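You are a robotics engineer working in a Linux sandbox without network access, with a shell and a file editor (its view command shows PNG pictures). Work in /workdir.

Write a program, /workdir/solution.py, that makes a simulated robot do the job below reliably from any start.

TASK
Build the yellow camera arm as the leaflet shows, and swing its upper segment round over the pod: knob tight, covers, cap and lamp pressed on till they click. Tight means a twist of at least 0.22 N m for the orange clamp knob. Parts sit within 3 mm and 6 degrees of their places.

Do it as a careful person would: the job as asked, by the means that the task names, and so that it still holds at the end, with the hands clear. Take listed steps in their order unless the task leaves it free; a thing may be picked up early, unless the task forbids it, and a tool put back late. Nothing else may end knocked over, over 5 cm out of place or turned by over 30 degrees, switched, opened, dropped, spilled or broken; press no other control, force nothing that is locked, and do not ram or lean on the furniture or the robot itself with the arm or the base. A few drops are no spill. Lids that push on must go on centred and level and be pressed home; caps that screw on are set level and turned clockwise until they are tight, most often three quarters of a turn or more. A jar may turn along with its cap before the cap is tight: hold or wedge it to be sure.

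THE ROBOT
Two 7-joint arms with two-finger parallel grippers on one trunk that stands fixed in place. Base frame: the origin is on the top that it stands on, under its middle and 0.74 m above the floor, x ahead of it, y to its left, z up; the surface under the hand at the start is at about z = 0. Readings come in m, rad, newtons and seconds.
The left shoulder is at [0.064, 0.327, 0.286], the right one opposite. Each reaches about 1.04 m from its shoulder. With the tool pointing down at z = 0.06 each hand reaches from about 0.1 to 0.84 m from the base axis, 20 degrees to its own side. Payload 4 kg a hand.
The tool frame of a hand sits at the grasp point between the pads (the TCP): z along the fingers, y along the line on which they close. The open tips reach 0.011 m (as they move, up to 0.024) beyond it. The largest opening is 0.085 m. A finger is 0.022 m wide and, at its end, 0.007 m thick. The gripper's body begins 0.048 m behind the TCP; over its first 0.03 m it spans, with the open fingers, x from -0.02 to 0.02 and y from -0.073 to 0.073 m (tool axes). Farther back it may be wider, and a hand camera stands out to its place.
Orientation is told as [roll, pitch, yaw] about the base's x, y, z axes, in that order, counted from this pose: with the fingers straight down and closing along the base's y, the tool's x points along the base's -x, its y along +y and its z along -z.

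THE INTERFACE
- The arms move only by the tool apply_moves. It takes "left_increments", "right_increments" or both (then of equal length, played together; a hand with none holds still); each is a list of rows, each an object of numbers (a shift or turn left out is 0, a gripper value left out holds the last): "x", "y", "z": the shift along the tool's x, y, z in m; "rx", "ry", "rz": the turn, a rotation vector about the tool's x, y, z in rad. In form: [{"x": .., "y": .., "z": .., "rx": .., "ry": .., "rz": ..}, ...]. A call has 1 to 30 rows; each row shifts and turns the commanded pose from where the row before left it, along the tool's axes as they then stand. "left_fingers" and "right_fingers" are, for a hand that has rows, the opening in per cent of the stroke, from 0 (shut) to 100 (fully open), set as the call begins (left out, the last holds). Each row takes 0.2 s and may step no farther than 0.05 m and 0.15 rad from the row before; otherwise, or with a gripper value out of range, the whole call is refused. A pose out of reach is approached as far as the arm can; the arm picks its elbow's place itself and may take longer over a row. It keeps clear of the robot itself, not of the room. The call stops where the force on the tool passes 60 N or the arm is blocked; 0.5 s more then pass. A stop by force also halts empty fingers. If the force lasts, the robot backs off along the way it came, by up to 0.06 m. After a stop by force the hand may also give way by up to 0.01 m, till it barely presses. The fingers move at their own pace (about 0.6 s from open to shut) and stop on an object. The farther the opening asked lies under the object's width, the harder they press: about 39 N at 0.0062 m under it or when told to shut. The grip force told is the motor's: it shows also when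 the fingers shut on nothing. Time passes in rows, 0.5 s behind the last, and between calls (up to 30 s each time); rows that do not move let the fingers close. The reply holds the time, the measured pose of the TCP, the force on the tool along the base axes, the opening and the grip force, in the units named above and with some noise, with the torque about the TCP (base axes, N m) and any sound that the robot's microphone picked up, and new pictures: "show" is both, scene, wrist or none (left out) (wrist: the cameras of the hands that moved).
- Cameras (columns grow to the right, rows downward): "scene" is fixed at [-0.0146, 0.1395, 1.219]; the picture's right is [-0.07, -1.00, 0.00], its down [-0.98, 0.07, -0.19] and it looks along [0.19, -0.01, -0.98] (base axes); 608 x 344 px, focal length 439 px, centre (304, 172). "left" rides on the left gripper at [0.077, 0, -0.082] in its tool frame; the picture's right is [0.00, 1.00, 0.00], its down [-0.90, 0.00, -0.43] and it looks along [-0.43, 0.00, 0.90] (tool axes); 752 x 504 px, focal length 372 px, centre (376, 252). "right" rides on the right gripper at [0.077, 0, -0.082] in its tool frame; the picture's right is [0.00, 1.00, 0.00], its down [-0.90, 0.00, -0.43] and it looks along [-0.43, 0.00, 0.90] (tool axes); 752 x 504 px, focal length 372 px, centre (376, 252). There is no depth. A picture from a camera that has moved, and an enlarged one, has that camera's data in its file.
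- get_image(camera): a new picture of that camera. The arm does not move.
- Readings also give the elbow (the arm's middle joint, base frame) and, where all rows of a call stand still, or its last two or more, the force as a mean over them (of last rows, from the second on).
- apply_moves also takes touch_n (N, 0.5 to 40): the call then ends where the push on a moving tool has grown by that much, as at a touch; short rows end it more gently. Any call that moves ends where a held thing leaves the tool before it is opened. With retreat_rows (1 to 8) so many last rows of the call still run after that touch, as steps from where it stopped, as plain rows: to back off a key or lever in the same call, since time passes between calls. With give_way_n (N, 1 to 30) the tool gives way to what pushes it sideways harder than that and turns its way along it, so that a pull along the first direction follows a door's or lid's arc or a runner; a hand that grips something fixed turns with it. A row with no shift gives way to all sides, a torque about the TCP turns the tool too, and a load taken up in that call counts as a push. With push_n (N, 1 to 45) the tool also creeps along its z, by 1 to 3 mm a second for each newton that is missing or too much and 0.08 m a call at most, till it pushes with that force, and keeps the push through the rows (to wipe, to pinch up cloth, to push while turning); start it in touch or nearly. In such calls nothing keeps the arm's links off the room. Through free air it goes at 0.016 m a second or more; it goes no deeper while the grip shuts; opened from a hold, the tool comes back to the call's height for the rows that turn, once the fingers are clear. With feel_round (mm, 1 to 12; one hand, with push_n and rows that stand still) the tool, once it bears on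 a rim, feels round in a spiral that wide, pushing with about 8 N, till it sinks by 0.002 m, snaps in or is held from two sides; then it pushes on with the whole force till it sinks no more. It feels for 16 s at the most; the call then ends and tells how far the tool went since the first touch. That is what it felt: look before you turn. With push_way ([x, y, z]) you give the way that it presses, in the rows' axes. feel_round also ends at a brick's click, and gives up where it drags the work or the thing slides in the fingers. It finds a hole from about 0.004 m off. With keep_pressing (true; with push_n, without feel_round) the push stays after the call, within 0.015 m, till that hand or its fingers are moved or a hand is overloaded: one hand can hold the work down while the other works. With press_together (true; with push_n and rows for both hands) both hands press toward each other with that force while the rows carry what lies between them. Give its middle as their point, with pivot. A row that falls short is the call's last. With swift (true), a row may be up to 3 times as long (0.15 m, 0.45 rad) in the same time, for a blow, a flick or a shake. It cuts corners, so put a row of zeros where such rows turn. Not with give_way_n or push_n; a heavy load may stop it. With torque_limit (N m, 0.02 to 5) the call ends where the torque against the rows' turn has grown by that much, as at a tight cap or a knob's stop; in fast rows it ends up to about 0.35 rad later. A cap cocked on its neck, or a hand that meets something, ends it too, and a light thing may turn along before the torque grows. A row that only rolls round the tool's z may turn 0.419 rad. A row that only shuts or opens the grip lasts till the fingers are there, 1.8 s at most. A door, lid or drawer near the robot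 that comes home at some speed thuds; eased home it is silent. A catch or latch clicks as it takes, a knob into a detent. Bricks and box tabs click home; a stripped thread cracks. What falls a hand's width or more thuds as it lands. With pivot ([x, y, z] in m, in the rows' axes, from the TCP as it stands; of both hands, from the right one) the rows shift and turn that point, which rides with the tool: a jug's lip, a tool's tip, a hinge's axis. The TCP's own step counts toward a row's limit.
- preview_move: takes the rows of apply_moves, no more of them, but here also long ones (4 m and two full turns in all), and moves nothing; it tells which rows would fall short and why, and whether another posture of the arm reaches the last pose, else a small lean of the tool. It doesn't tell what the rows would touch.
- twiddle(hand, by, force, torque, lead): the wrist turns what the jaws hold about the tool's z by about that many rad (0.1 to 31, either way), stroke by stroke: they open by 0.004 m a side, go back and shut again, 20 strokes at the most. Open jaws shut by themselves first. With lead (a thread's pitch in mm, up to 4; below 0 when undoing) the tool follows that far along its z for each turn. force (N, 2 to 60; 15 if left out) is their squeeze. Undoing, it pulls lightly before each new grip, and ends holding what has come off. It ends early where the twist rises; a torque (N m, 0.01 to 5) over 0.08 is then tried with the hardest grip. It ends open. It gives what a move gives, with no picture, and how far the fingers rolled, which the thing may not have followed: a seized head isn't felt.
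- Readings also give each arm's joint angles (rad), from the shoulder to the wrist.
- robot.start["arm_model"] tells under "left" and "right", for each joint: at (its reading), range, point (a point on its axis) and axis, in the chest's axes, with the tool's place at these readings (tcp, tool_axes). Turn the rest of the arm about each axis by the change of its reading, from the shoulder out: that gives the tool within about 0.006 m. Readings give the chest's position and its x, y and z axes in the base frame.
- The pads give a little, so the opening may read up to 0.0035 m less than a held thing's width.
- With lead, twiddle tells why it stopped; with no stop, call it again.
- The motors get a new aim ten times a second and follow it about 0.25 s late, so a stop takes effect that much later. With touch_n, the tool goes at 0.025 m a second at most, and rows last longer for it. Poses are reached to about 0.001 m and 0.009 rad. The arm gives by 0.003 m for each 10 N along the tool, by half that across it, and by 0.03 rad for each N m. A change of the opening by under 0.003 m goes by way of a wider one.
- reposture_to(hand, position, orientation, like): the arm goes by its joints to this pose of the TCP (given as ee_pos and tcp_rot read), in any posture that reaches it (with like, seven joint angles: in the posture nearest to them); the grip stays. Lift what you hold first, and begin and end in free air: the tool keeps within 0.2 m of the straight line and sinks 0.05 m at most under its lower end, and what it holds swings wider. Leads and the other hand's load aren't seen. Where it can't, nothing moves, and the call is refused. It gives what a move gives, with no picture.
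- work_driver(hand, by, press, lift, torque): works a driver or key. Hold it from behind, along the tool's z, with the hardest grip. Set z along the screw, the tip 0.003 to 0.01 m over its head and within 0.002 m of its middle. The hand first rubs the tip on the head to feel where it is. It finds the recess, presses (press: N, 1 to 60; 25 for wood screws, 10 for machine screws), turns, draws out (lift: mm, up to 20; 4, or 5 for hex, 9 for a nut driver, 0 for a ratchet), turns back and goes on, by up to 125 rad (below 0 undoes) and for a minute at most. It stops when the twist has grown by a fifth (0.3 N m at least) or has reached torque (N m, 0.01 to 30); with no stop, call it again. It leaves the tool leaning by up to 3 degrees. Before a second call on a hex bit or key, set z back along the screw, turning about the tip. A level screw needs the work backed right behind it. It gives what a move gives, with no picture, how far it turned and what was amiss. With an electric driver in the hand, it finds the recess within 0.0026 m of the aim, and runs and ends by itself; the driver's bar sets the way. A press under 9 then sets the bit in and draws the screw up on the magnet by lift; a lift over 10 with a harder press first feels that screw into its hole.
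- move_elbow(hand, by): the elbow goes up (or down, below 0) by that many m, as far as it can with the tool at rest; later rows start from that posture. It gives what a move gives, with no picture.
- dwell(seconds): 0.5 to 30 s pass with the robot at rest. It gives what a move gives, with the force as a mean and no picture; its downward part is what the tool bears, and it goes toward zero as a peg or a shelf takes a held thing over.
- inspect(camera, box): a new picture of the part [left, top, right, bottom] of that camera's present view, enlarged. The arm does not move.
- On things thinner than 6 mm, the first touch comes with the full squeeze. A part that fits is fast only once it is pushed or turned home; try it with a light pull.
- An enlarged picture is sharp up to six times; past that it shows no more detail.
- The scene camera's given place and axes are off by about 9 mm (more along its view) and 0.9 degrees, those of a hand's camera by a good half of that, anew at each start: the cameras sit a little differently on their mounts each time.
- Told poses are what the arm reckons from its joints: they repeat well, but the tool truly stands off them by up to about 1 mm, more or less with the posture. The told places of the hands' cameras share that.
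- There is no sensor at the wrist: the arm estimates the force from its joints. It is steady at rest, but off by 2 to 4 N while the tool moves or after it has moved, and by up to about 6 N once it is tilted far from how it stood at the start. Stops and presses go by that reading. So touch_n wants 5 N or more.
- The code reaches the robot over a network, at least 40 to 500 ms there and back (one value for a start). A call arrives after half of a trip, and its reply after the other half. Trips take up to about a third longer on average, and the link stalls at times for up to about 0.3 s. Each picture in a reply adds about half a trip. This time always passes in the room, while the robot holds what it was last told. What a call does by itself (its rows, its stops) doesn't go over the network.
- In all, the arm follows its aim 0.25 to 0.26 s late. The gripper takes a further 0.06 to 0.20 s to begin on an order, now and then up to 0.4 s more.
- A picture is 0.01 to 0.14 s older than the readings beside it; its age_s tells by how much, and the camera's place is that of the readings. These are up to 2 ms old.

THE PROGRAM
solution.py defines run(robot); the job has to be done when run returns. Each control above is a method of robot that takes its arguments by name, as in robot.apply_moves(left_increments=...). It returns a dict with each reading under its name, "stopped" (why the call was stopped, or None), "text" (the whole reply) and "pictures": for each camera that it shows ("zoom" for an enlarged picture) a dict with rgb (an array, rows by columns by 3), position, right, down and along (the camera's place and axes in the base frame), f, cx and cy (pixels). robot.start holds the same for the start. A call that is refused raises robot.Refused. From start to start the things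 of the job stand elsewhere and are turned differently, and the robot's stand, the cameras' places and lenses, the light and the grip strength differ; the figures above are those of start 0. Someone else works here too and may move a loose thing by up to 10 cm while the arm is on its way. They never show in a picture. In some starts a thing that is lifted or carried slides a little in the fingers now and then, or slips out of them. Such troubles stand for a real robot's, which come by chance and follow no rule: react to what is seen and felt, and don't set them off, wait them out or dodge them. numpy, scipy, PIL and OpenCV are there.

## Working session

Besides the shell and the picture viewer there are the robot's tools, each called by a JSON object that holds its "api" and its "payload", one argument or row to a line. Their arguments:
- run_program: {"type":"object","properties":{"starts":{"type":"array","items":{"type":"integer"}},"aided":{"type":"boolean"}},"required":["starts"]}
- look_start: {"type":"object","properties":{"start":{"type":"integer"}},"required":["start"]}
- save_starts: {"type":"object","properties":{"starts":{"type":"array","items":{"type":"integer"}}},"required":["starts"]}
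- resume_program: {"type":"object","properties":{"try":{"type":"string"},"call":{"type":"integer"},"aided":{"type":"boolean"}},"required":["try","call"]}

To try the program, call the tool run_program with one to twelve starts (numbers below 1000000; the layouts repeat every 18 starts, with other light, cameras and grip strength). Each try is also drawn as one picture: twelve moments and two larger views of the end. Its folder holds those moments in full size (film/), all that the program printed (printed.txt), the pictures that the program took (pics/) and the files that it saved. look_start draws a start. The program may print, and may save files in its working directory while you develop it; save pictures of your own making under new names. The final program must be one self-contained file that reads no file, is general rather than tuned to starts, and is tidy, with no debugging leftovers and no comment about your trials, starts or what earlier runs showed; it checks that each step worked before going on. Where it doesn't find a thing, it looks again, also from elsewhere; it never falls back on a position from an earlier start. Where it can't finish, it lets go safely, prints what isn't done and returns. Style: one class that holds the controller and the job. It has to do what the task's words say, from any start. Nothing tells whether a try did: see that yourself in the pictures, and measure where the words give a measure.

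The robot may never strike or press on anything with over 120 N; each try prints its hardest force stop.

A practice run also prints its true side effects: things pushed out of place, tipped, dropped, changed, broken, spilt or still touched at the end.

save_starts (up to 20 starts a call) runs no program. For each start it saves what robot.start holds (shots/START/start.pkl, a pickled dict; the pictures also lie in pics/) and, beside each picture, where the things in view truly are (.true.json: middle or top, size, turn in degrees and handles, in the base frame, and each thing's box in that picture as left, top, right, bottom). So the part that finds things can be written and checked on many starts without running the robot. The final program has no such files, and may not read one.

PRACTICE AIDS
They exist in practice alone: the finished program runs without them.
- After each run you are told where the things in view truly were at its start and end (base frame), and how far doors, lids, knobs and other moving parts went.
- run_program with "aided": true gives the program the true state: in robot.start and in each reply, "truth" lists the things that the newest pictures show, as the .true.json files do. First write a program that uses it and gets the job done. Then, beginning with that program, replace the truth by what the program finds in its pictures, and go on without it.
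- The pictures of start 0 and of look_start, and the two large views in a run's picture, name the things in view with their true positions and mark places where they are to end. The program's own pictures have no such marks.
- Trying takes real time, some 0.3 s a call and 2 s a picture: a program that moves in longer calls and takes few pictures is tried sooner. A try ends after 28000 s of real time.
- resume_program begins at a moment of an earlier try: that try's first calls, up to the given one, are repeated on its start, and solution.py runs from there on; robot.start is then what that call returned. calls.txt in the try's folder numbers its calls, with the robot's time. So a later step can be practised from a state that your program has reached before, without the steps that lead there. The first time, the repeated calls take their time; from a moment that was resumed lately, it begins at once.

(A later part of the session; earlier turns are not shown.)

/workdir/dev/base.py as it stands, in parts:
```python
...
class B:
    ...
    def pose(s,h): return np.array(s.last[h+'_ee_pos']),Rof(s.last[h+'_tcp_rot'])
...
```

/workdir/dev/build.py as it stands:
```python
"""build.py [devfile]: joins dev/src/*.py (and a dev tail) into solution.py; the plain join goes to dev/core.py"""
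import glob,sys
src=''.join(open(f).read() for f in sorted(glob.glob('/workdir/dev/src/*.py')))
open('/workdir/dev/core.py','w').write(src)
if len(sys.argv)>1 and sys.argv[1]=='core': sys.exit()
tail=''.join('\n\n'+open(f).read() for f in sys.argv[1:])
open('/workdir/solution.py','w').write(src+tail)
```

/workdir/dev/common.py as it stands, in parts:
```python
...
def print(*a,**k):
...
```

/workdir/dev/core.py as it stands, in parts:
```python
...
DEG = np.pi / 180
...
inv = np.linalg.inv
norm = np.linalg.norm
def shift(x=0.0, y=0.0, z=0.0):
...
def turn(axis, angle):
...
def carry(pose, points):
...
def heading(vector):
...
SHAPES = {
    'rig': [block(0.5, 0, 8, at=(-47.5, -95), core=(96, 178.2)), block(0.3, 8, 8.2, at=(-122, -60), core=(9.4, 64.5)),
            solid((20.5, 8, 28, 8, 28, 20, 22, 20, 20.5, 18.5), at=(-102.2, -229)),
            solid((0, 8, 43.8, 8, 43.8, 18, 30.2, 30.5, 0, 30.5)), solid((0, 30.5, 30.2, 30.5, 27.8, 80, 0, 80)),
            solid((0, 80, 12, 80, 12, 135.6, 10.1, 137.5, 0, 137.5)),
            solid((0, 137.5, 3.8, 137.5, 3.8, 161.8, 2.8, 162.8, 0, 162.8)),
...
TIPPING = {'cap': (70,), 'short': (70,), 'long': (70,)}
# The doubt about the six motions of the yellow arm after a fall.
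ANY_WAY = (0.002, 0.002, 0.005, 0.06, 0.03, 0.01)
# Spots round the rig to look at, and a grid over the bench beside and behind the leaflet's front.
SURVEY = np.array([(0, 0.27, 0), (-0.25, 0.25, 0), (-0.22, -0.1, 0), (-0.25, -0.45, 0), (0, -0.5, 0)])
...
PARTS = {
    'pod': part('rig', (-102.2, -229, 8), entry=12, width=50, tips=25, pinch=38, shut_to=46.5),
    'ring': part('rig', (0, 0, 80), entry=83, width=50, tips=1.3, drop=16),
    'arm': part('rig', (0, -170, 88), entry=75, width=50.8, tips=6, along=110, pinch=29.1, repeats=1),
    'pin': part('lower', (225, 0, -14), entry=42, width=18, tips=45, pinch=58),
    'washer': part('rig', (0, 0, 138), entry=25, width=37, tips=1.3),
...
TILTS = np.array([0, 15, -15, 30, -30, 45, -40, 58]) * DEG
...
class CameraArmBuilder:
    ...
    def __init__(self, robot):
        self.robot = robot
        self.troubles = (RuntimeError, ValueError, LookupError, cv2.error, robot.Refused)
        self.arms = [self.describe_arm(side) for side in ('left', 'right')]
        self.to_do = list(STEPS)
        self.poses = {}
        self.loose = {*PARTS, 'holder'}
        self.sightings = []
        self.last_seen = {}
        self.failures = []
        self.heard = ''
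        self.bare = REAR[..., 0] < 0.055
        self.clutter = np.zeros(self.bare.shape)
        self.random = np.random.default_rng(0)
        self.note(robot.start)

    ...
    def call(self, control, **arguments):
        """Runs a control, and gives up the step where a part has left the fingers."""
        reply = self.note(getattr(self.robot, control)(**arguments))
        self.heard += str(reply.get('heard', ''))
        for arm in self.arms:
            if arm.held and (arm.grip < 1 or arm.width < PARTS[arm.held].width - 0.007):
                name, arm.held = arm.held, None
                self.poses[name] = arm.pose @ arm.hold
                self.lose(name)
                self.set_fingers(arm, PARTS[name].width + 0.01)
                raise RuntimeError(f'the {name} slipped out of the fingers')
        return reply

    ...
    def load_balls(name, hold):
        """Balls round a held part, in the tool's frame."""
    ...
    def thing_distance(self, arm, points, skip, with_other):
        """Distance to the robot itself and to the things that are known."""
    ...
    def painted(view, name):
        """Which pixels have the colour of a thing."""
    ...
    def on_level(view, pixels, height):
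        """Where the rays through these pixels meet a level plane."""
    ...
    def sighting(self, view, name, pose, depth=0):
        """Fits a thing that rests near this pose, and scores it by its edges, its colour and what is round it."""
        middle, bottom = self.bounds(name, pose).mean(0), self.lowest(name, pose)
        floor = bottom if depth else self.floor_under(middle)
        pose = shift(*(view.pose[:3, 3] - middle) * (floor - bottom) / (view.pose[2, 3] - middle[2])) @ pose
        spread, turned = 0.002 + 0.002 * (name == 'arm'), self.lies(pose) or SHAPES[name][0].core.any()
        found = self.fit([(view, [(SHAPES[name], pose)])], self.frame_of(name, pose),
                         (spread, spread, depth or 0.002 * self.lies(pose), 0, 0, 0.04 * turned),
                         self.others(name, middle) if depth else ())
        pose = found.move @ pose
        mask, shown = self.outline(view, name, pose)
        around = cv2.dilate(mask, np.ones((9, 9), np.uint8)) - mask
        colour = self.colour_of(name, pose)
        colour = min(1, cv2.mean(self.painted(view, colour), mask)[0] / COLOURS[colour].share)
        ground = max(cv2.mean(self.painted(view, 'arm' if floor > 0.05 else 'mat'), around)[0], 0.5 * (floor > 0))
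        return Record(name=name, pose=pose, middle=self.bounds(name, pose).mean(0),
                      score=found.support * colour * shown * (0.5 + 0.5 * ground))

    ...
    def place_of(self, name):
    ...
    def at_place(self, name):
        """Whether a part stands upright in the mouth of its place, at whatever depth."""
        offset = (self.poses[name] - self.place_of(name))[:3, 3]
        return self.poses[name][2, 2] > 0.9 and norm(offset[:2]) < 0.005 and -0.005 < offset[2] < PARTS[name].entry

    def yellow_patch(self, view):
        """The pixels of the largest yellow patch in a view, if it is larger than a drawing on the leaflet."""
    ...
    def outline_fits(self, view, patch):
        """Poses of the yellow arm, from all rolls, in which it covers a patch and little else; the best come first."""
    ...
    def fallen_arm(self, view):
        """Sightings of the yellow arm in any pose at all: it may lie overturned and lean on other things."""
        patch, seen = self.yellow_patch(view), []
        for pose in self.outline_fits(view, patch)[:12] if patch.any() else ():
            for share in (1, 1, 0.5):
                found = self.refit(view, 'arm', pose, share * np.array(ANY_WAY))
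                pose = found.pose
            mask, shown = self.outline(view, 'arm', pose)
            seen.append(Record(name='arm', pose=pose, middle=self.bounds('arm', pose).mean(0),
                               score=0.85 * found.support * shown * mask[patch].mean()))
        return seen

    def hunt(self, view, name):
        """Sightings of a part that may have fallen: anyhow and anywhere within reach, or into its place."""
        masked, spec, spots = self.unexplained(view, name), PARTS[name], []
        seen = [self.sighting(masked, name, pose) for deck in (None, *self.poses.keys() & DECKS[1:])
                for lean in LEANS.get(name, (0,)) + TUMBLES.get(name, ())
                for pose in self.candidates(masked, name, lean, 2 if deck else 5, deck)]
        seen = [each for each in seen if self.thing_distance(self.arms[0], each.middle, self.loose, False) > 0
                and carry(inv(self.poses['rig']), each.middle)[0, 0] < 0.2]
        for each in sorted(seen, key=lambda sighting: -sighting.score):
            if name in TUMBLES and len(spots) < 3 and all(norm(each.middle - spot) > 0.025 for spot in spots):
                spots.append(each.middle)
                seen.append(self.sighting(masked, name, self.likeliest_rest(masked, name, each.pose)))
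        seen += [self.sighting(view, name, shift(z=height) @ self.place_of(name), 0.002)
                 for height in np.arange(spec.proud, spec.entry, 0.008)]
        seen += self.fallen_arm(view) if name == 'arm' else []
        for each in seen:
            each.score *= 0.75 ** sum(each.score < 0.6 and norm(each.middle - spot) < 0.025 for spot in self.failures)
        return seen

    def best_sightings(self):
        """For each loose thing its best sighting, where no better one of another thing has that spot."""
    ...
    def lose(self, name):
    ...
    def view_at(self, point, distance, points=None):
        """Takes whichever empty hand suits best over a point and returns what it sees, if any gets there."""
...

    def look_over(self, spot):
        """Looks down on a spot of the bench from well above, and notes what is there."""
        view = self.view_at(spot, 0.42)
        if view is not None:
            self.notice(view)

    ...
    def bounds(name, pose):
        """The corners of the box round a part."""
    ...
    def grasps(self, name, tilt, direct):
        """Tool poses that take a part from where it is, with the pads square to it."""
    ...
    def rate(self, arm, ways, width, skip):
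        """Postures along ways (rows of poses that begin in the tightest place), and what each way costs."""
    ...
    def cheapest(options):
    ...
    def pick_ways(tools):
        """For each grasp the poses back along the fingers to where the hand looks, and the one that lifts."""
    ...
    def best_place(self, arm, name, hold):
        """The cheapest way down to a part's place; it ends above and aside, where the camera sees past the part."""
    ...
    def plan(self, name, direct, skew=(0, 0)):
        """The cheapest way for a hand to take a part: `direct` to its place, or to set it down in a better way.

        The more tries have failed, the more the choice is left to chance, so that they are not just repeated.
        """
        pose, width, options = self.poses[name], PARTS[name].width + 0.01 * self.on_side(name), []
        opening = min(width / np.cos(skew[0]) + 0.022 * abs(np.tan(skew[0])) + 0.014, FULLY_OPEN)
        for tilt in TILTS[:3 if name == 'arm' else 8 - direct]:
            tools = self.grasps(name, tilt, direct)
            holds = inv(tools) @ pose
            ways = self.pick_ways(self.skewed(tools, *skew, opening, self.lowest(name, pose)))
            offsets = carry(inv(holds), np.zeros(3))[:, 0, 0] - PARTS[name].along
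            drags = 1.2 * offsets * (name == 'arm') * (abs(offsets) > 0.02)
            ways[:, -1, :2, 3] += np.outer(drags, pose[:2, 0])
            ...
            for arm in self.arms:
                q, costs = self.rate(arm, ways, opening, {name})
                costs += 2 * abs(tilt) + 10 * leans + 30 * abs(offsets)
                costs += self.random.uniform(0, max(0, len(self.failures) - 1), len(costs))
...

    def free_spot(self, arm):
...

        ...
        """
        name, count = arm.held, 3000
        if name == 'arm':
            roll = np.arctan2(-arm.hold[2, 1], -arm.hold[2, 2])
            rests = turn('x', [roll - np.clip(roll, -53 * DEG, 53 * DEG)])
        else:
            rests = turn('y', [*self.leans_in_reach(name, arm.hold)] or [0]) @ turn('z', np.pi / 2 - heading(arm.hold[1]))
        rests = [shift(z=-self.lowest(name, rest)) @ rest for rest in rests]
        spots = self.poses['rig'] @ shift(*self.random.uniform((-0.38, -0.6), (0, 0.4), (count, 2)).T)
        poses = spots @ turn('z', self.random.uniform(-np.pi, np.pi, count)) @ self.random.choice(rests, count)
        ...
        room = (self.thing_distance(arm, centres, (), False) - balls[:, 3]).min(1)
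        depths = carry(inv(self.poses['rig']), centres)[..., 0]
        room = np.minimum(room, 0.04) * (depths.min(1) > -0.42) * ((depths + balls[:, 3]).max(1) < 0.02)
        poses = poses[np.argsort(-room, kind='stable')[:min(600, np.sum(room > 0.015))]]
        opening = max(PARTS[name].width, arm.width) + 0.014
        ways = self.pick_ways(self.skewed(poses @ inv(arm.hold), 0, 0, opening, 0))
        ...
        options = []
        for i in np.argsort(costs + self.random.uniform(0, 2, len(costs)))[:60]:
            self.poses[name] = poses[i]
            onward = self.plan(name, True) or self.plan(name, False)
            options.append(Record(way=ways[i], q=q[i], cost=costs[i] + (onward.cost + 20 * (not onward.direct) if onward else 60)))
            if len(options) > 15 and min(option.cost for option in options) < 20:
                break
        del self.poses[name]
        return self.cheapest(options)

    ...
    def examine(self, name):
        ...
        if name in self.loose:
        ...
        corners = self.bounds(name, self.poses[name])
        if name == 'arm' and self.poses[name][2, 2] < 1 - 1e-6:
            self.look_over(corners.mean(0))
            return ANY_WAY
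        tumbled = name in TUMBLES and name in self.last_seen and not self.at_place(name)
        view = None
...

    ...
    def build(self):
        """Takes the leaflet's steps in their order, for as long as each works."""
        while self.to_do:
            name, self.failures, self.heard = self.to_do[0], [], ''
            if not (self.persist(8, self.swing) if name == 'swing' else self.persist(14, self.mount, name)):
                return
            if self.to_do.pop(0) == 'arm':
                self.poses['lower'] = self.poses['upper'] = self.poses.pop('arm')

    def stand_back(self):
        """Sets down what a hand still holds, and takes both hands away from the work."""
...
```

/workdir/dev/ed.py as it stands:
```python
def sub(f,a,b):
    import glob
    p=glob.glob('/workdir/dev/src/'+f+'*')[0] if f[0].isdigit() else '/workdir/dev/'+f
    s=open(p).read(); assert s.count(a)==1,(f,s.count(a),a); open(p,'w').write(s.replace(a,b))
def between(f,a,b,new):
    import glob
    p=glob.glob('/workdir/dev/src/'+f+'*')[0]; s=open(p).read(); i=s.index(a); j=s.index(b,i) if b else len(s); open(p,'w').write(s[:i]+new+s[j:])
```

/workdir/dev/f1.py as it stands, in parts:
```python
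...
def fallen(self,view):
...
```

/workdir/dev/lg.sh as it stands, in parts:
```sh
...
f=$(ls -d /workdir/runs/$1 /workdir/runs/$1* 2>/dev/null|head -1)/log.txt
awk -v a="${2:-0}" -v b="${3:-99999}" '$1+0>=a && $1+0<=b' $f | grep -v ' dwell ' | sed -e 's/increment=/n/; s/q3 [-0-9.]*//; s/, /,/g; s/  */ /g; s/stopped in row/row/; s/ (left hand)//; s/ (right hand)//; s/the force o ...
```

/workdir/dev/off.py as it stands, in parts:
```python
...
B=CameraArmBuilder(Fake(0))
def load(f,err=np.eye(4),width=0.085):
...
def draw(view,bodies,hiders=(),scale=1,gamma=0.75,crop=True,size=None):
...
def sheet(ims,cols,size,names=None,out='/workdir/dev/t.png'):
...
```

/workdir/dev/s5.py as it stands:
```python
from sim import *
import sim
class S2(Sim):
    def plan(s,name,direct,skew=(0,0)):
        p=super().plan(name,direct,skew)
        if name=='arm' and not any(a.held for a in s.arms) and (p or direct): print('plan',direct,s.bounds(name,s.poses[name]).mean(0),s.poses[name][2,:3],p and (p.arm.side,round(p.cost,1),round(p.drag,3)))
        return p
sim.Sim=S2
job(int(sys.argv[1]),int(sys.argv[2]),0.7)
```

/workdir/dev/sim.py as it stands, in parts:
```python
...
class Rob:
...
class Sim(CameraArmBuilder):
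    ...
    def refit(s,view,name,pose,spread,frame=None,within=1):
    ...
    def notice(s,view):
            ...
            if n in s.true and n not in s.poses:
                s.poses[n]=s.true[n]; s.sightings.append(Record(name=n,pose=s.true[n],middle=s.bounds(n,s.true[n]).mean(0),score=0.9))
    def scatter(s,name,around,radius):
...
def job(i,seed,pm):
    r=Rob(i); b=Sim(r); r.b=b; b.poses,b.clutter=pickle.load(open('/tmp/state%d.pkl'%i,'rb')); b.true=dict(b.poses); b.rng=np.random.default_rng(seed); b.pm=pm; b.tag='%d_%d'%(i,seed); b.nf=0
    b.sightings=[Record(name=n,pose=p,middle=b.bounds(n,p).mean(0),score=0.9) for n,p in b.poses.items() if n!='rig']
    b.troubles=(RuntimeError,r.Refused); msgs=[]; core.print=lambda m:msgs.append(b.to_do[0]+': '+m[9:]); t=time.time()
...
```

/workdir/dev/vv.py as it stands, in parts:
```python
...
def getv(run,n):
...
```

View /workdir/runs/025_start113/film.png

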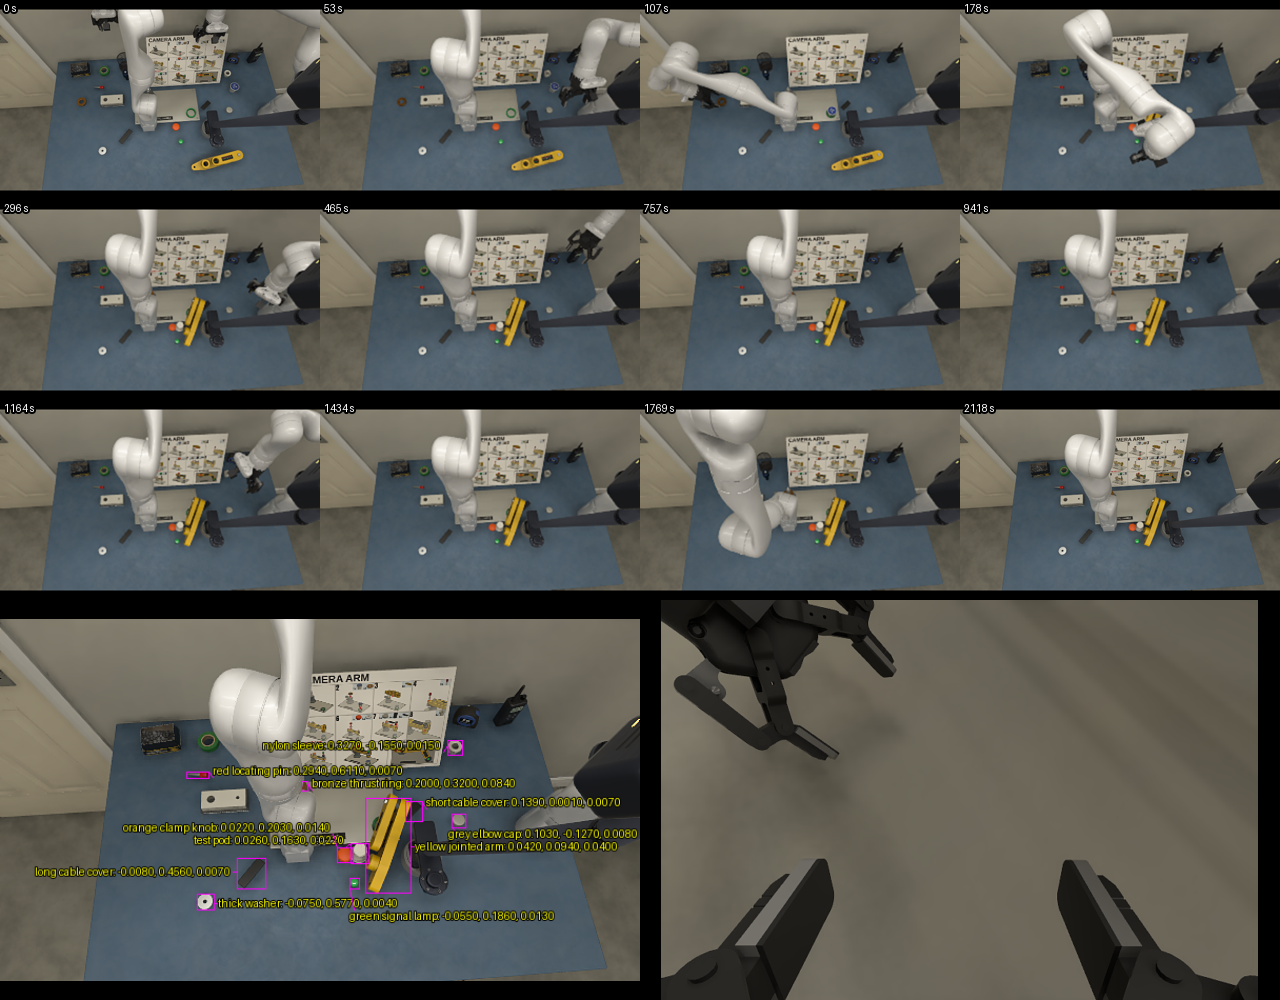

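```bash
cd /workdir/dev; f=../runs/023_start23/log.txt; n=$(grep -n "===== arm" $f | head -1| cut -d: -f1); tail -n +$n $f | grep -v "SEEN\|VIEW" | head -48 | sed -e 's/increment=/n/; s/, /,/g; s/  */ /g' | cut -c1-150
```

```text
 143.6 ===== arm #67
 143.6 PLAN arm True [0.0,0.0] lean 0 None
 143.6 PLAN arm False [0.0,0.0] lean 0 ('left',7.8,0.0)
 145.0 #68 apply l n1 fingers=76.24 p [189.7,317.3,221.2] w64.8 g0 F [-0.8,-1.5,0.2] 
 151.4 #69 repos l p [-89.3,257.8,287.1] w64.8 g0 F [-1.3,-1.6,-0.4] 
 153.4 #70 apply l n5 p [-195.5,169.1,364.9] w64.8 g0 F [-0.3,-1.2,-0.6] 
 158.8 #71 repos l p [-196.5,234.7,195.6] w64.8 g0 F [-1.2,0.0,0.6] 
 161.1 #72 apply l n8 p [-180.0,57.0,101.4] w64.8 g0 F [-0.4,0.0,0.5] 
 162.2 fit arm [1.3,0.7,0.0,0.0,0.0,0.4] sup 0.72 n 493 err [-0.5,-0.0,0.0] tilt 0
 163.6 #75 apply l n2 p [-181.5,58.7,46.2] w64.8 g0 F [-0.3,0.2,0.7] 
 165.1 #76 apply l n4 touch_n=8.0 p [-181.3,58.6,27.3] w64.8 g0 F [-0.8,-1.9,0.2] 
 166.9 #77 apply l n1 fingers=0.0 p [-181.1,58.6,27.4] w50.8 g42 F [1.0,-1.0,1.9] 
 168.3 #78 apply l n4 p [-181.7,57.9,88.0] w50.8 g42 F [1.0,-1.6,-3.4] 
 169.5 fit arm [-2.0,-0.2,0.2,0.1,-3.9,0.1] sup 0.37 n 318 err [-0.7,0.3,24.5] tilt 18
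 169.5 fit arm [-3.1,0.0,-1.6,0.0,14.6,0.0] sup 0.49 n 317 err [0.0,-1.9,6.1] tilt 18
 169.5 fit arm [0.6,-0.1,2.2,0.0,3.4,-0.1] sup 0.64 n 328 err [-0.2,-0.9,-0.0] tilt 18
 176.0 #81 apply l n16 p [-421.0,20.4,573.3] w50.8 g42 F [-2.1,-1.7,-4.6] 
 178.7 #82 apply l n10 p [-261.8,137.0,264.1] w50.8 g42 F [-1.0,-1.5,-3.6] 
 180.2 #83 apply l n4 p [-122.9,190.0,321.0] w50.8 g42 F [0.0,-2.0,-5.0] 
 183.8 #84 repos l p [192.8,135.4,630.0] w50.8 g41 F [-0.2,-2.3,-5.2] 
 189.6 #85 repos l p [287.7,483.3,472.1] w50.8 g41 F [0.1,-1.6,-5.2] 
 194.4 #86 repos l p [127.2,738.4,86.7] w50.8 g42 F [1.1,-0.7,-0.6] 
 195.8 #87 apply l n3 p [127.6,738.8,41.2] w50.8 g42 F [0.4,0.0,-2.4] 
 198.0 #88 apply l n6 touch_n=6.0 p [127.5,737.9,27.5] w50.8 g42 F [-0.8,-1.5,-0.2] STOP stopped in row 6 (left hand): the force on the tool changed b
 199.3 #89 apply l n1 fingers=71.53 p [127.4,738.1,27.5] w60.8 g0 F [-1.2,-1.1,0.9] 
 200.9 #90 apply l n5 p [127.3,739.6,86.9] w60.8 g0 F [-0.7,-1.4,0.1] 
 200.9 LOSE arm
 200.9 ===== arm #90
 203.4 #91 apply l n9 p [65.3,721.6,320.2] w60.8 g0 F [0.6,-1.8,0.4] 
 204.7 #92 apply l n1 fingers=100.0 p [65.4,721.8,320.1] w85.2 g0 F [0.5,-1.2,0.5] 
 205.9 PLAN arm True [0.0,0.0] lean 0 ('left',3.6,30.0)
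 209.4 #95 apply l n1 fingers=76.24 p [65.4,721.8,320.1] w65.2 g0 F [0.0,-1.0,-0.1] 
 212.1 #96 apply l n10 p [23.6,709.9,93.0] w65.2 g0 F [0.3,-1.3,0.5] 
 213.3 fit arm [0.7,-0.1,0.0,0.0,0.0,-0.1] sup 0.83 n 318 err [-0.2,-0.1,0.0] tilt 0
 214.7 #99 apply l n2 p [50.0,717.8,44.2] w65.2 g0 F [0.7,-2.0,-0.1] 
 216.2 #100 apply l n4 touch_n=8.0 p [60.3,720.2,29.0] w65.2 g0 F [-0.7,-2.4,-0.2] 
 217.9 #101 apply l n1 fingers=0.0 p [59.8,720.0,29.1] w58.8 g38 F [-0.5,-2.3,0.7] 
 219.5 #102 apply l n1 fingers=76.24 p [60.6,721.0,29.1] w64.4 g0 F [-0.4,-1.6,-0.8] 
 221.0 #103 apply l n4 p [21.8,709.7,93.6] w64.4 g0 F [-1.7,-1.0,0.1] 
 221.0 LOSE arm
 221.0 PRINT Trouble: the fingers missed the arm.
 221.0 ===== arm #103
 223.1 #104 apply l n6 p [0.8,683.3,310.9] w64.4 g0 F [0.6,-1.8,-0.6] 
 224.3 #105 apply l n1 fingers=100.0 p [0.8,683.2,310.9] w85.2 g0 F [0.1,-1.0,-0.1] 
 225.5 PLAN arm True [0.0,0.0] lean 0 ('left',3.6,30.0)
 229.2 #108 apply l n1 fingers=76.24 p [0.8,683.2,310.8] w65.2 g0 F [-1.0,-0.8,-0.9] 
 231.3 #109 apply l n6 p [23.4,711.3,93.1] w65.2 g0 F [-0.8,-2.2,1.1] 
 232.4 fit arm [-0.0,-0.9,0.0,0.0,0.0,0.1] sup 0.77 n 313 err [0.2,0.1,0.0] tilt 0
```

```bash
cd /workdir/dev; cat > s6.py <<'E'
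from sim import *
r=Rob(5); b=Sim(r); r.b=b; b.poses,b.clutter=pickle.load(open('/tmp/state5.pkl','rb'))
b.poses['pod']=b.place_of('pod'); b.poses['ring']=b.place_of('ring'); P0=b.poses['arm']
for d in (0,0.07,-0.07,0.1,-0.1,0.14,-0.14):
  b.poses['arm']=P0@shift(d); print('drag',d,b.bounds('arm',b.poses['arm']).mean(0))
  for tilt in TILTS[:3]:
    for k,tool in enumerate(b.grasps('arm',tilt,False)[4:6]):
        hold=inv(tool)@b.poses['arm']
        pick=[float(round(b.rate(a,b.pick_ways(tool[None]),0.065,{'arm'})[1][0],1)) for a in b.arms]
        if d==0 or min(pick)<99: print('  ',round(tilt/DEG),k,pick,[float(round(b.best_place(a,'arm',hold).cost,1)) for a in b.arms] if d==0 else '')
# bench extents
from vv import getv
for run in ('025_start113','025_start110','025_start117'):
  lo=np.full(2,9.);hi=-lo
  for n in range(1,8):
    v=getv(run,n)
    if v.f>400: continue
    m=cv2.morphologyEx(B.painted(v,'mat'),cv2.MORPH_OPEN,np.ones((15,15))); px=np.argwhere(m[::5,::5])[:,::-1]*5
    p=B.on_level(v,px,0); p=p[norm(p-v.pose[:3,3],axis=1)<0.9]; L=carry(inv(v.poses['rig']),p)[:,:2]
    lo=np.minimum(lo,np.percentile(L,0.3,0)); hi=np.maximum(hi,np.percentile(L,99.7,0))
  print(run,lo,hi)
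E
python3 s6.py
```

```text
drag 0 [-0.17  0.    0.03]
   0 0 [inf, inf] [inf, 1.1]
   0 1 [inf, inf] [inf, 1.8]
   15 0 [inf, inf] [inf, 1.2]
   15 1 [inf, inf] [inf, inf]
   -15 0 [inf, inf] [inf, inf]
   -15 1 [inf, inf] [inf, 1.4]
drag 0.07 [-0.18  0.07  0.03]
   0 0 [3.9, inf] 
   0 1 [3.8, inf] 
drag -0.07 [-0.16 -0.07  0.03]
drag 0.1 [-0.19  0.1   0.03]
   0 0 [4.5, inf] 
   0 1 [4.4, inf] 
drag -0.1 [-0.15 -0.1   0.03]
drag 0.14 [-0.2   0.14  0.03]
drag -0.14 [-0.15 -0.14  0.03]Traceback (most recent call last):
  File "/workdir/dev/s6.py", line 19, in <module>
    p=B.on_level(v,px,0); p=p[norm(p-v.pose[:3,3],axis=1)<0.9]; L=carry(inv(v.poses['rig']),p)[:,:2]
                                                                            ~~~~~~~^^^^^^^
KeyError: 'rig'
```

```bash
cd /workdir/dev; cat > s6.py <<'E'
from sim import *
from vv import getv
for run in ('025_start113','025_start110','025_start117','025_start114'):
  lo=np.full(2,9.);hi=-lo; rig=getv(run,9).poses['rig']
  for n in range(1,9):
    v=getv(run,n)
    if v.f>400: continue
    m=cv2.morphologyEx(B.painted(v,'mat'),cv2.MORPH_OPEN,np.ones((15,15))); px=np.argwhere(m[::5,::5])[:,::-1]*5
    p=B.on_level(v,px,0); p=p[norm(p-v.pose[:3,3],axis=1)<0.9]; L=carry(inv(rig),p)[:,:2]
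    if len(L)>100: lo=np.minimum(lo,np.percentile(L,0.3,0)); hi=np.maximum(hi,np.percentile(L,99.7,0))
  print(run,lo,hi)
r=Rob(5); b=Sim(r); r.b=b; b.poses,b.clutter=pickle.load(open('/tmp/state5.pkl','rb'))
b.poses['pod']=b.place_of('pod'); b.poses['ring']=b.place_of('ring'); P0=b.poses['arm']
rng=np.random.default_rng(0); t=time.time(); n=0
for _ in range(6000):
    p=b.poses['rig']@shift(*rng.uniform((-0.5,-0.7),(0.05,0.4)))@turn('z',rng.uniform(-3.14,3.14)); b.poses.pop('arm',None)
    balls=b.load_balls('arm',p)
    if (b.thing_distance(b.arms[0],balls[:,:3],(),False)-balls[:,3]).min()<0.015: continue
    d=carry(inv(b.poses['rig']),balls[:,:3])
    if d[:,0].min()<-0.5 or (d[:,0]+balls[:,3]).max()>0.02 or d[:,1].min()<-0.72: continue
    b.poses['arm']=p; n+=1
    w=b.pick_ways(b.grasps('arm',0,False)[4:6]); c=np.array([b.rate(a,w,0.065,{'arm'})[1] for a in b.arms]).ravel()
    if c[:2].min()<99 and c[2:].min()<99: print(b.bounds('arm',p).mean(0),round(heading(p[:,0])/DEG),c,round(d[:,0].min(),2))
print(n,time.time()-t)
E
python3 s6.py | awk 'NR<=45; END{print NR, $0}'
```

```text
025_start113 [-0.51 -0.75] [0.29 0.55]
025_start110 [-0.51 -0.75] [0.28 0.55]
025_start117 [-0.51 -0.75] [0.28 0.55]
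025_start114 [-0.5  -0.75] [0.28 0.54]
1135 10.308357954025269
5 1135 10.308357954025269
```

```bash
cd /workdir/dev; grep -c "PLAN arm False" ../runs/02[35]_start*/log.txt | grep -v ":0"; cat > e4.py <<'E'
from ed import *
sub('60',"self.random.uniform((-0.38, -0.6), (0, 0.4), (count, 2))","self.random.uniform((-0.42, -0.66), (0, 0.46), (count, 2))")
sub('60',"""        depths = carry(inv(self.poses['rig']), centres)[..., 0]
        room = np.minimum(room, 0.04) * (depths.min(1) > -0.42) * ((depths + balls[:, 3]).max(1) < 0.02)
        poses = poses[np.argsort(-room, kind='stable')[:min(600, np.sum(room > 0.015))]]
""","""        spots = carry(inv(self.poses['rig']), centres)[..., :2]
        room = np.minimum(room, 0.04) * np.all((spots > MAT[0] + balls[:, 3:]) & (spots < MAT[1] - balls[:, 3:]), (1, 2))
        poses = poses[np.argsort(-room, kind='stable')[:min(900, np.sum(room > 0.015))]]
""")
sub('60',"self.random.uniform((-0.42, -0.66), (0, 0.46), (count, 2))","self.random.uniform(*MAT, (count, 2))")
sub('60',"name, count = arm.held, 3000","name, count = arm.held, 6000")
sub('20',"# Spots round the rig","# The corners of the mat in front of the leaflet, less a margin, in the rig's frame.\nMAT = np.array([(-0.45, -0.68), (0.03, 0.48)])\n# Spots round the rig")
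sub('60',"""        for i in np.argsort(costs + self.random.uniform(0, 2, len(costs)))[:60]:
""","""        for i in np.argsort(costs + self.random.uniform(0, 2, len(costs)))[:min(200, np.sum(costs < np.inf))]:
""")
sub('60',"""cost=costs[i] + (onward.cost + 20 * (not onward.direct) if onward else 60)))""","""cost=costs[i] + (onward.cost + detour if onward else 60)))""")
sub('60',"""            onward = self.plan(name, True) or self.plan(name, False)
""","""            onward = self.plan(name, True) or self.plan(name, False)
            detour = 0 if onward and onward.direct else 20 + 8 * bool(onward and onward.arm is arm)
""")
sub('60',"        del self.poses[name]\n        return self.cheapest(options)","        self.poses.pop(name, None)\n        return self.cheapest(options)")
E
python3 e4.py; python3 build.py core; sed -i 's/^job(int(sys.argv\[1\]).*/for sd in sys.argv[2:]: t=time.time(); job(int(sys.argv[1]),int(sd),float(os.environ.get("PM",0))); print("cpu",round(time.time()-t))/' s5.py; sed -i 's/and (p or direct): print/and p: print/' s5.py; sed -i 's/b.tag=/b.random=np.random.default_rng(seed); b.tag=/' sim.py; STOP=arm python3 s5.py 5 0 1 2 3 4 5| sed 's/np.float64//g' | cut -c1-150 | head -50
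```

```text
../runs/023_start23/log.txt:1
../runs/023_start29/log.txt:1
../runs/023_start32/log.txt:2
../runs/025_start113/log.txt:1
../runs/025_start119/log.txt:1
plan False [-0.17  0.    0.03] [0. 0. 1.] ('left', (6.3), (0.071))
plan False [-0.18  0.07  0.03] [0. 0. 1.] ('left', (3.7), (0.0))
plan True [ 0.19 -0.18  0.03] [ 0. -0.  1.] ('right', (3.7), (-0.0))
5 0 ok; cpu 4
plan False [-0.17  0.    0.03] [0. 0. 1.] ('left', (6.3), (0.071))
plan False [-0.18  0.07  0.03] [0. 0. 1.] ('left', (3.7), (0.0))
plan True [-0.03 -0.15  0.03] [0. 0. 1.] ('right', (7.4), (-0.0))
5 1 ok; cpu 7
plan False [-0.17  0.    0.03] [0. 0. 1.] ('left', (6.3), (0.071))
plan False [-0.18  0.07  0.03] [0. 0. 1.] ('left', (3.7), (0.0))
plan False [ 0.04 -0.16  0.03] [-0.  0.  1.] ('left', (0.1), (-0.0))
plan True [-0.21  0.05  0.03] [-0.  0.  1.] ('right', (6.6), (-0.0))
5 2 ok; cpu 19
plan False [-0.17  0.    0.03] [0. 0. 1.] ('left', (6.3), (0.071))
plan False [-0.18  0.07  0.03] [0. 0. 1.] ('left', (3.8), (0.0))
plan True [ 0.03 -0.12  0.03] [0. 0. 1.] ('right', (3.5), (-0.0))
5 3 ok; cpu 5
plan False [-0.17  0.    0.03] [0. 0. 1.] ('left', (6.3), (0.071))
plan False [-0.18  0.07  0.03] [0. 0. 1.] ('left', (3.7), (0.0))
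plan False [ 0.1  -0.19  0.03] [-0. -0.  1.] ('left', (0.1), (-0.0))
plan True [-0.03 -0.14  0.03] [ 0. -0.  1.] ('right', (6.1), (-0.0))
5 4 ok; cpu 14
plan False [-0.17  0.    0.03] [0. 0. 1.] ('left', (6.3), (0.071))
plan False [-0.18  0.07  0.03] [0. 0. 1.] ('left', (3.7), (0.0))
plan True [ 0.02 -0.12  0.03] [ 0. -0.  1.] ('right', (3.8), (-0.0))
5 5 ok; cpu 4
```

```bash
cd /workdir/dev; cat > e5.py <<'E'
from ed import *
sub('30',"        self.heard = ''\n","        self.heard = ''\n        self.fallen = set()\n")
sub('30',"                self.lose(name)\n","                self.fallen.add(name)\n                self.lose(name)\n")
sub('70','''        """Takes the leaflet's steps in their order, for as long as each works."""''','''        """Takes the leaflet's steps in their order, for as long as each works.

        Where the yellow arm has had a fall, it may have knocked the pod out of its seat, so that is seen to again.
        """''')
sub('70',"self.poses.pop('arm')\n","self.poses.pop('arm')\n                self.to_do[:0] = ['pod'] if 'arm' in self.fallen else []\n")
sub('20','''# The doubt about the six motions of the yellow arm after a fall.
ANY_WAY = (0.002, 0.002, 0.005, 0.06, 0.03, 0.01)
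''','''# The doubt about the six motions of the yellow arm, and of a small part, that has come to rest askew.
ARM_ASKEW = np.array([0.002, 0.002, 0.005, 0.06, 0.03, 0.01])
PART_ASKEW = np.array([0.003, 0.003, 0.003, 0.1, 0.1, 0])
''')
sub('50',"share * np.array(ANY_WAY)","share * ARM_ASKEW")
sub('50',"middle=self.bounds('arm', pose).mean(0),\n","middle=self.bounds('arm', pose).mean(0), askew=True,\n")
sub('50',"middle=self.bounds(name, pose).mean(0),\n","middle=self.bounds(name, pose).mean(0), askew=False,\n")
sub('50','''    def hunt(self, view, name):
''','''    def hung_up(self, view, name):
        """Sightings of a part that hangs askew in the mouth of its place."""
        seen, half = [], shift(z=self.bounds(name, np.eye(4)).mean(0)[2] if SHAPES[name][-1].high < 0.05 else 0.02)
        for height in np.arange(0.003, PARTS[name].entry + 0.003, 0.01):
            for way in turn('z', np.arange(0, 360, 60) * DEG):
                pose = shift(z=height) @ self.place_of(name) @ half @ way @ turn('y', 22 * DEG) @ inv(way) @ inv(half)
                for share in (1, 0.5):
                    pose = self.refit(view, name, pose, share * PART_ASKEW).pose
                sighting = self.sighting(view, name, pose, 0.001)
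                seen.append(Record(**{**vars(sighting), 'askew': True, 'score': 0.9 * sighting.score}))
        return seen

    def hunt(self, view, name):
''')
sub('50','''        seen += self.fallen_arm(view) if name == 'arm' else []
''','''        if name == 'arm':
            seen += self.fallen_arm(view)
        elif all(each.score < 0.55 for each in seen):
            seen += self.hung_up(masked, name)
''')
sub('50',"self.poses[name][2, 2] > 0.9 and norm","self.poses[name][2, 2] > 0.99 and norm")
sub('60','''        if name == 'arm' and self.poses[name][2, 2] < 1 - 1e-6:
            self.look_over(corners.mean(0))
            return ANY_WAY
''','''        if name in self.loose and self.best_sightings()[name].askew:
            self.look_over(corners.mean(0), 0.42 if name == 'arm' else 0.24)
            return ARM_ASKEW if name == 'arm' else PART_ASKEW
''')
sub('50','''    def look_over(self, spot):
        """Looks down on a spot of the bench from well above, and notes what is there."""
        view = self.view_at(spot, 0.42)
''','''    def look_over(self, spot, distance=0.42):
        """Looks down on a spot, and notes what is there."""
        view = self.view_at(spot, distance)
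''')
sub('60',"costs += 2 * abs(tilt) + 10 * leans","costs += 2 * np.arccos(np.clip(-tools[:, 2, 2], -1, 1)) + 10 * leans")
sub('sim.py',".mean(0),score=0.9))",".mean(0),score=0.9,askew=False))")
sub('sim.py',".mean(0),score=0.9) for",".mean(0),score=0.9,askew=False) for")
E
python3 e5.py; python3 build.py core; cat d3.py; cat > f2.py <<'E'
from vv import *
ims=[];names=[]
for a in sys.argv[1:]:
    run,n,name=a.split('/'); v=getv(run,int(n)); B.poses=dict(v.poses); B.poses.pop(name,None); B.failures=[]
    B.loose={k for k in B.poses if k in PARTS and B.poses[k][2,3]<0.03 and k!='pod'}|{name,'holder'}
    t0=time.time(); seen=sorted(B.hunt(v,name),key=lambda s:-s.score); t=v.truth.get(name); print(a,'%.1fs'%(time.time()-t0),t and (t['centre'],t['tilt']))
    for s in seen[:3]: print('   %.2f'%s.score,s.askew,(s.middle-t['centre'])*1000 if t else s.middle,'tilt %.0f'%(np.arccos(min(1,s.pose[2,2]))/DEG))
    if seen: ims.append(draw(v,[(SHAPES[name],seen[0].pose)],size=(450,400))); names.append(a)
sheet(ims,4,(450,400),names)
E
python3 f2.py 024_start23/42/ring 024_start30/17/pod 024_start30/18/pod 024_start33/17/arm 024_start30/17/arm 024_start39/18/arm 025_start113/15/arm 025_start113/15/pod
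```

```text
"""lost-part views: best true and best phantom scores"""
from vv import *
import re
from multiprocessing import Pool
jobs=[]
for f in sorted(glob.glob('/workdir/runs/02[0-9]*/log.txt')):
    run=f.split('/')[-2]; lost=None; k=0; L=open(f).read().split('\n')
    if sys.argv[1:] and not any(a in run for a in sys.argv[1:]): continue
    for i,l in enumerate(L):
        w=l.split()
        if len(w)<3: continue
        if w[1]=='LOSE': lost=w[2]; k=0
        if w[1]=='=====' and w[2]!=lost: lost=None; 
        if w[1]=='VIEW' and lost and 'SEEN' in L[i+1]:
            k+=1
            if k<=2: jobs.append((run,int(w[2]),lost))
from collections import Counter
c=Counter(); J=[]
for j in jobs:
    c[j[0],j[2]]+=1
    if c[j[0],j[2]]<=5: J.append(j)
def f(j):
    run,n,name=j; v=getv(run,n); B.poses=dict(v.poses); t=v.truth.get(name); B.last_seen={name:0}; B.loose={n for n in B.poses if n in PARTS and B.poses[n][2,3]<0.06}|{name}; t0=time.time(); B.poses.setdefault(PARTS[name].base,shift(5,5))
    S=B.hunt(v,name); ok=lambda s:t and norm((s.middle-t['centre'])[:2])<0.02+0.02*(name=='arm') and abs(s.middle[2]-t['centre'][2])<0.02
    a=max([s for s in S if ok(s)],key=lambda s:s.score,default=None); b=max([s for s in S if not ok(s)],key=lambda s:s.score,default=None)
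    return '%s %d %s: %s | true %s | ph %s  %.0fs'%(run[1:3]+run[9:],n,name,t and t['tilt'],a and '%.2f@%.0f'%(a.score,np.arccos(np.clip(a.pose[2,2],-1,1))/DEG),b and '%.2f %s'%(b.score,np.round(carry(inv(B.poses['rig']),b.middle)[0]*1000).astype(int).tolist() if b.score>0.28 else ''),time.time()-t0)
with Pool(2) as p:
    for r in p.imap(f,J): print(r)
024_start23/42/ring 3.2s ([0.2, 0.324, 0.135], 36)
   0.28 True [-1.01 -0.96  1.8 ] tilt 35
   0.26 False [-0.66 -1.6   6.17] tilt 0
   0.26 False [-1.16  0.21 -0.07] tilt 0
024_start30/17/pod 2.7s ([0.344, -0.057, 0.035], 62)
   0.26 False [256.51 -63.38 -13.18] tilt 81
   0.22 False [ 1.75  1.88 -6.7 ] tilt 0
   0.21 False [255.21 -62.46 -12.6 ] tilt 180
024_start30/18/pod 2.8s ([0.344, -0.057, 0.035], 62)
   0.35 False [ 0.17  2.72 -7.98] tilt 0
   0.22 False [-1.99 -2.51  1.11] tilt 0
   0.21 False [-23.9   11.31  -5.48] tilt 0
024_start33/17/arm 6.3s ([0.458, 0.211, 0.12], 50)
   0.34 True [ 5.02 30.91 27.34] tilt 150
   0.32 True [ -2.09  16.59 -18.78] tilt 142
   0.31 True [-2.68 31.69 -2.49] tilt 155
024_start30/17/arm 6.3s ([0.288, 0.078, 0.031], 95)
   0.73 True [-4.65  6.2   0.47] tilt 95
   0.67 True [-6.33  8.16 -2.  ] tilt 89
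   0.66 True [-8.42  8.85 -4.42] tilt 84
024_start39/18/arm 6.4s ([0.341, -0.026, 0.045], 177)
   0.61 True [-2.85  0.95 -6.49] tilt 174
   0.57 True [ -7.14  -0.87 -14.05] tilt 173
   0.55 True [-7.27 -3.25 -8.78] tilt 164
025_start113/15/arm 5.9s ([0.042, 0.094, 0.04], 78)
   0.72 True [1.97 6.17 2.37] tilt 79
   0.72 True [2.   6.17 2.42] tilt 79
   0.71 True [1.93 6.11 2.06] tilt 79
025_start113/15/pod 2.4s ([0.026, 0.163, 0.022], 180)
   0.36 False [ 0.57 -0.84  0.4 ] tilt 180
   0.35 False [ 0.66 -0.87  0.4 ] tilt 180
   0.20 False [ 264.28 -210.69    0.18] tilt 81
```

View /workdir/dev/t.png

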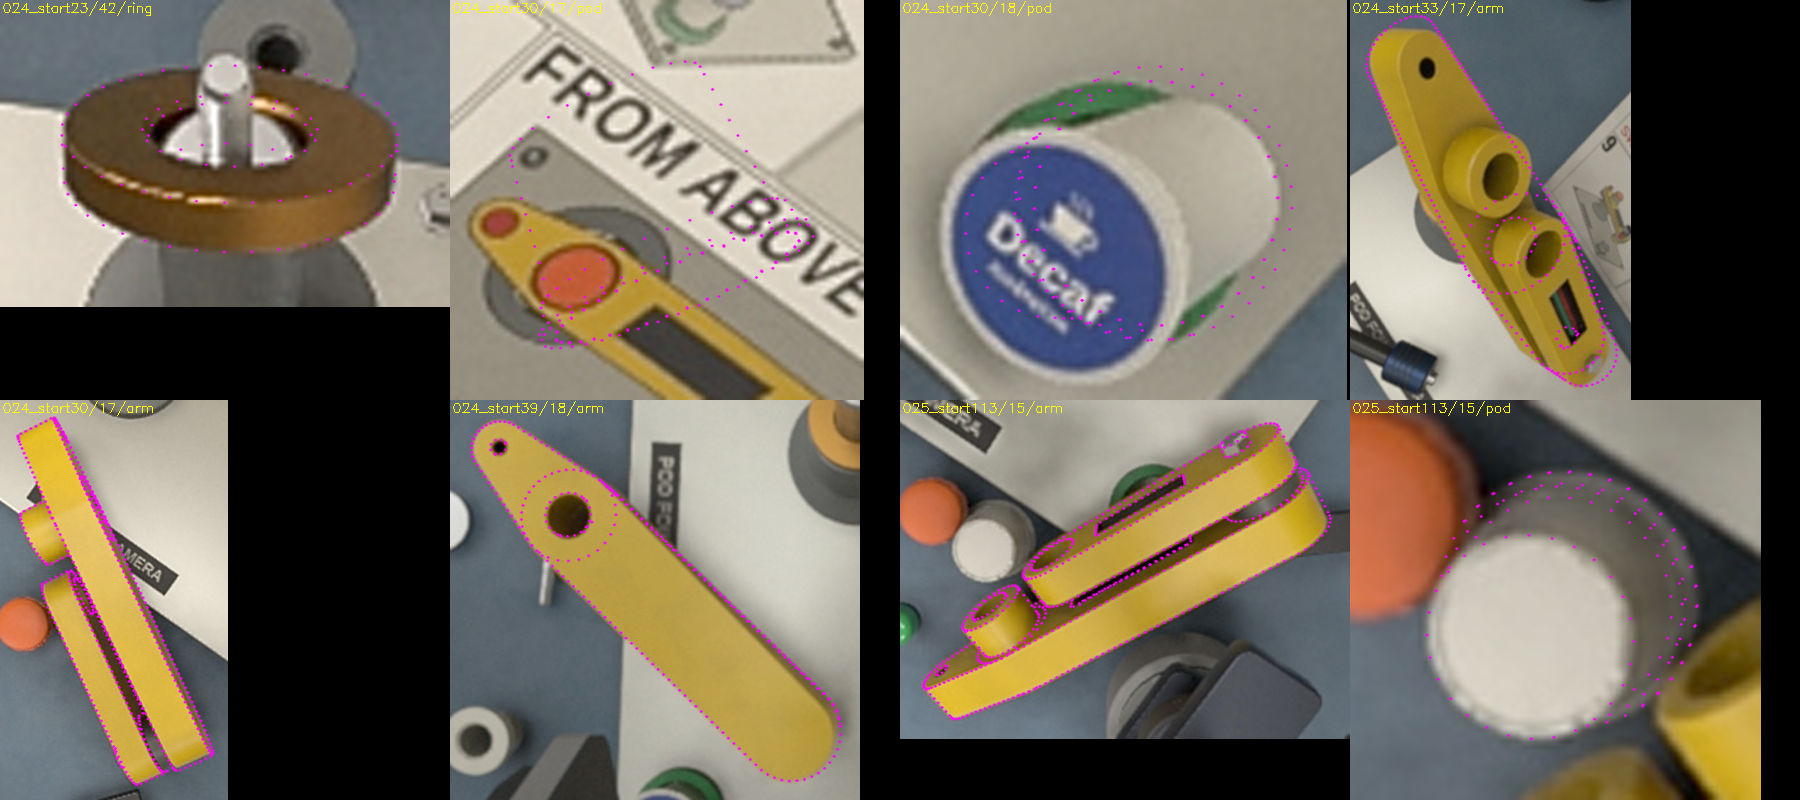

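```bash
cd /workdir/dev; cat > f3.py <<'E'
from vv import *
v=getv('024_start33',17); B.poses=dict(v.poses); patch=B.yellow_patch(v); t=v.truth['arm']; print(t)
ps=B.outline_fits(v,patch); ims=[patch[...,None].repeat(3,2).astype('u1')[:400,200:650]*255]
for i,p in enumerate(ps): print(i,(carry(p,np.array([0.107,0,0.025]))[0]-t['centre'])*1000,'roll %.0f pitch %.0f yaw %.0f'%(np.arctan2(p[2,1],p[2,2])/DEG,np.arcsin(p[2,0])/DEG,heading(p[:,0])/DEG))
ims+=[draw(v,[(SHAPES['arm'],p)],size=(450,400)) for p in ps[:7]]
sheet(ims,4,(450,400))
v2=getv('024_start33',18); s=max(B.fallen_arm(v2),key=lambda s:s.score); p=s.pose; print(s.score,'roll %.0f pitch %.0f yaw %.0f'%(np.arctan2(p[2,1],p[2,2])/DEG,np.arcsin(p[2,0])/DEG,heading(p[:,0])/DEG))
E
python3 f3.py
```

```text
{'name': 'yellow jointed arm', 'centre': [0.458, 0.211, 0.12], 'size': [0.263, 0.051, 0.05], 'yaw': -93.0, 'tilt': 50, 'foot_top_z': [0.003, 0.238]}
0 [ 3.97 39.23 -6.87] roll -19 pitch 20 yaw -92
1 [  1.07  35.64 -12.96] roll 162 pitch 14 yaw -95
2 [ -0.    11.7  -19.77] roll -160 pitch 34 yaw 91
3 [ 4.16 38.43 23.86] roll -166 pitch 28 yaw -97
4 [  4.71  36.16 -16.03] roll -19 pitch 16 yaw -92
5 [  7.95  35.38 -13.73] roll -152 pitch 12 yaw -94
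6 [  4.97  36.28 -11.96] roll 29 pitch 16 yaw -97
7 [  6.21  31.87 -32.8 ] roll -35 pitch 13 yaw 91
8 [  6.33  30.66 -23.66] roll 34 pitch 6 yaw -96
9 [  4.21  31.09 -44.25] roll -152 pitch 17 yaw 90
10 [ 3.85 48.06  9.9 ] roll 172 pitch -26 yaw 84
11 [  6.14  36.97 -27.95] roll -31 pitch 8 yaw 90
12 [  7.34  38.45 -43.58] roll -41 pitch 12 yaw 91
13 [  6.71  29.15 -29.89] roll 35 pitch 3 yaw -97
14 [  4.47  37.13 -27.06] roll 19 pitch 8 yaw 86
15 [  5.96  43.02 -32.47] roll 25 pitch 6 yaw 86
16 [  9.63  29.4  -35.33] roll -151 pitch -5 yaw -92
17 [  7.44  42.1  -46.61] roll 38 pitch 11 yaw 86
18 [  9.18  36.58 -38.95] roll 145 pitch 4 yaw 86
19 [  5.33  38.63 -20.53] roll 132 pitch 16 yaw -98
20 [ 8.04 40.95 -8.33] roll 158 pitch -7 yaw 86
21 [  7.56  49.81 -39.06] roll 57 pitch 0 yaw 84
22 [  4.42  42.37 -18.63] roll -114 pitch 13 yaw -91
23 [  6.82  37.65 -22.48] roll 116 pitch 11 yaw -97
0.3820015939336004 roll 19 pitch 46 yaw 86
```

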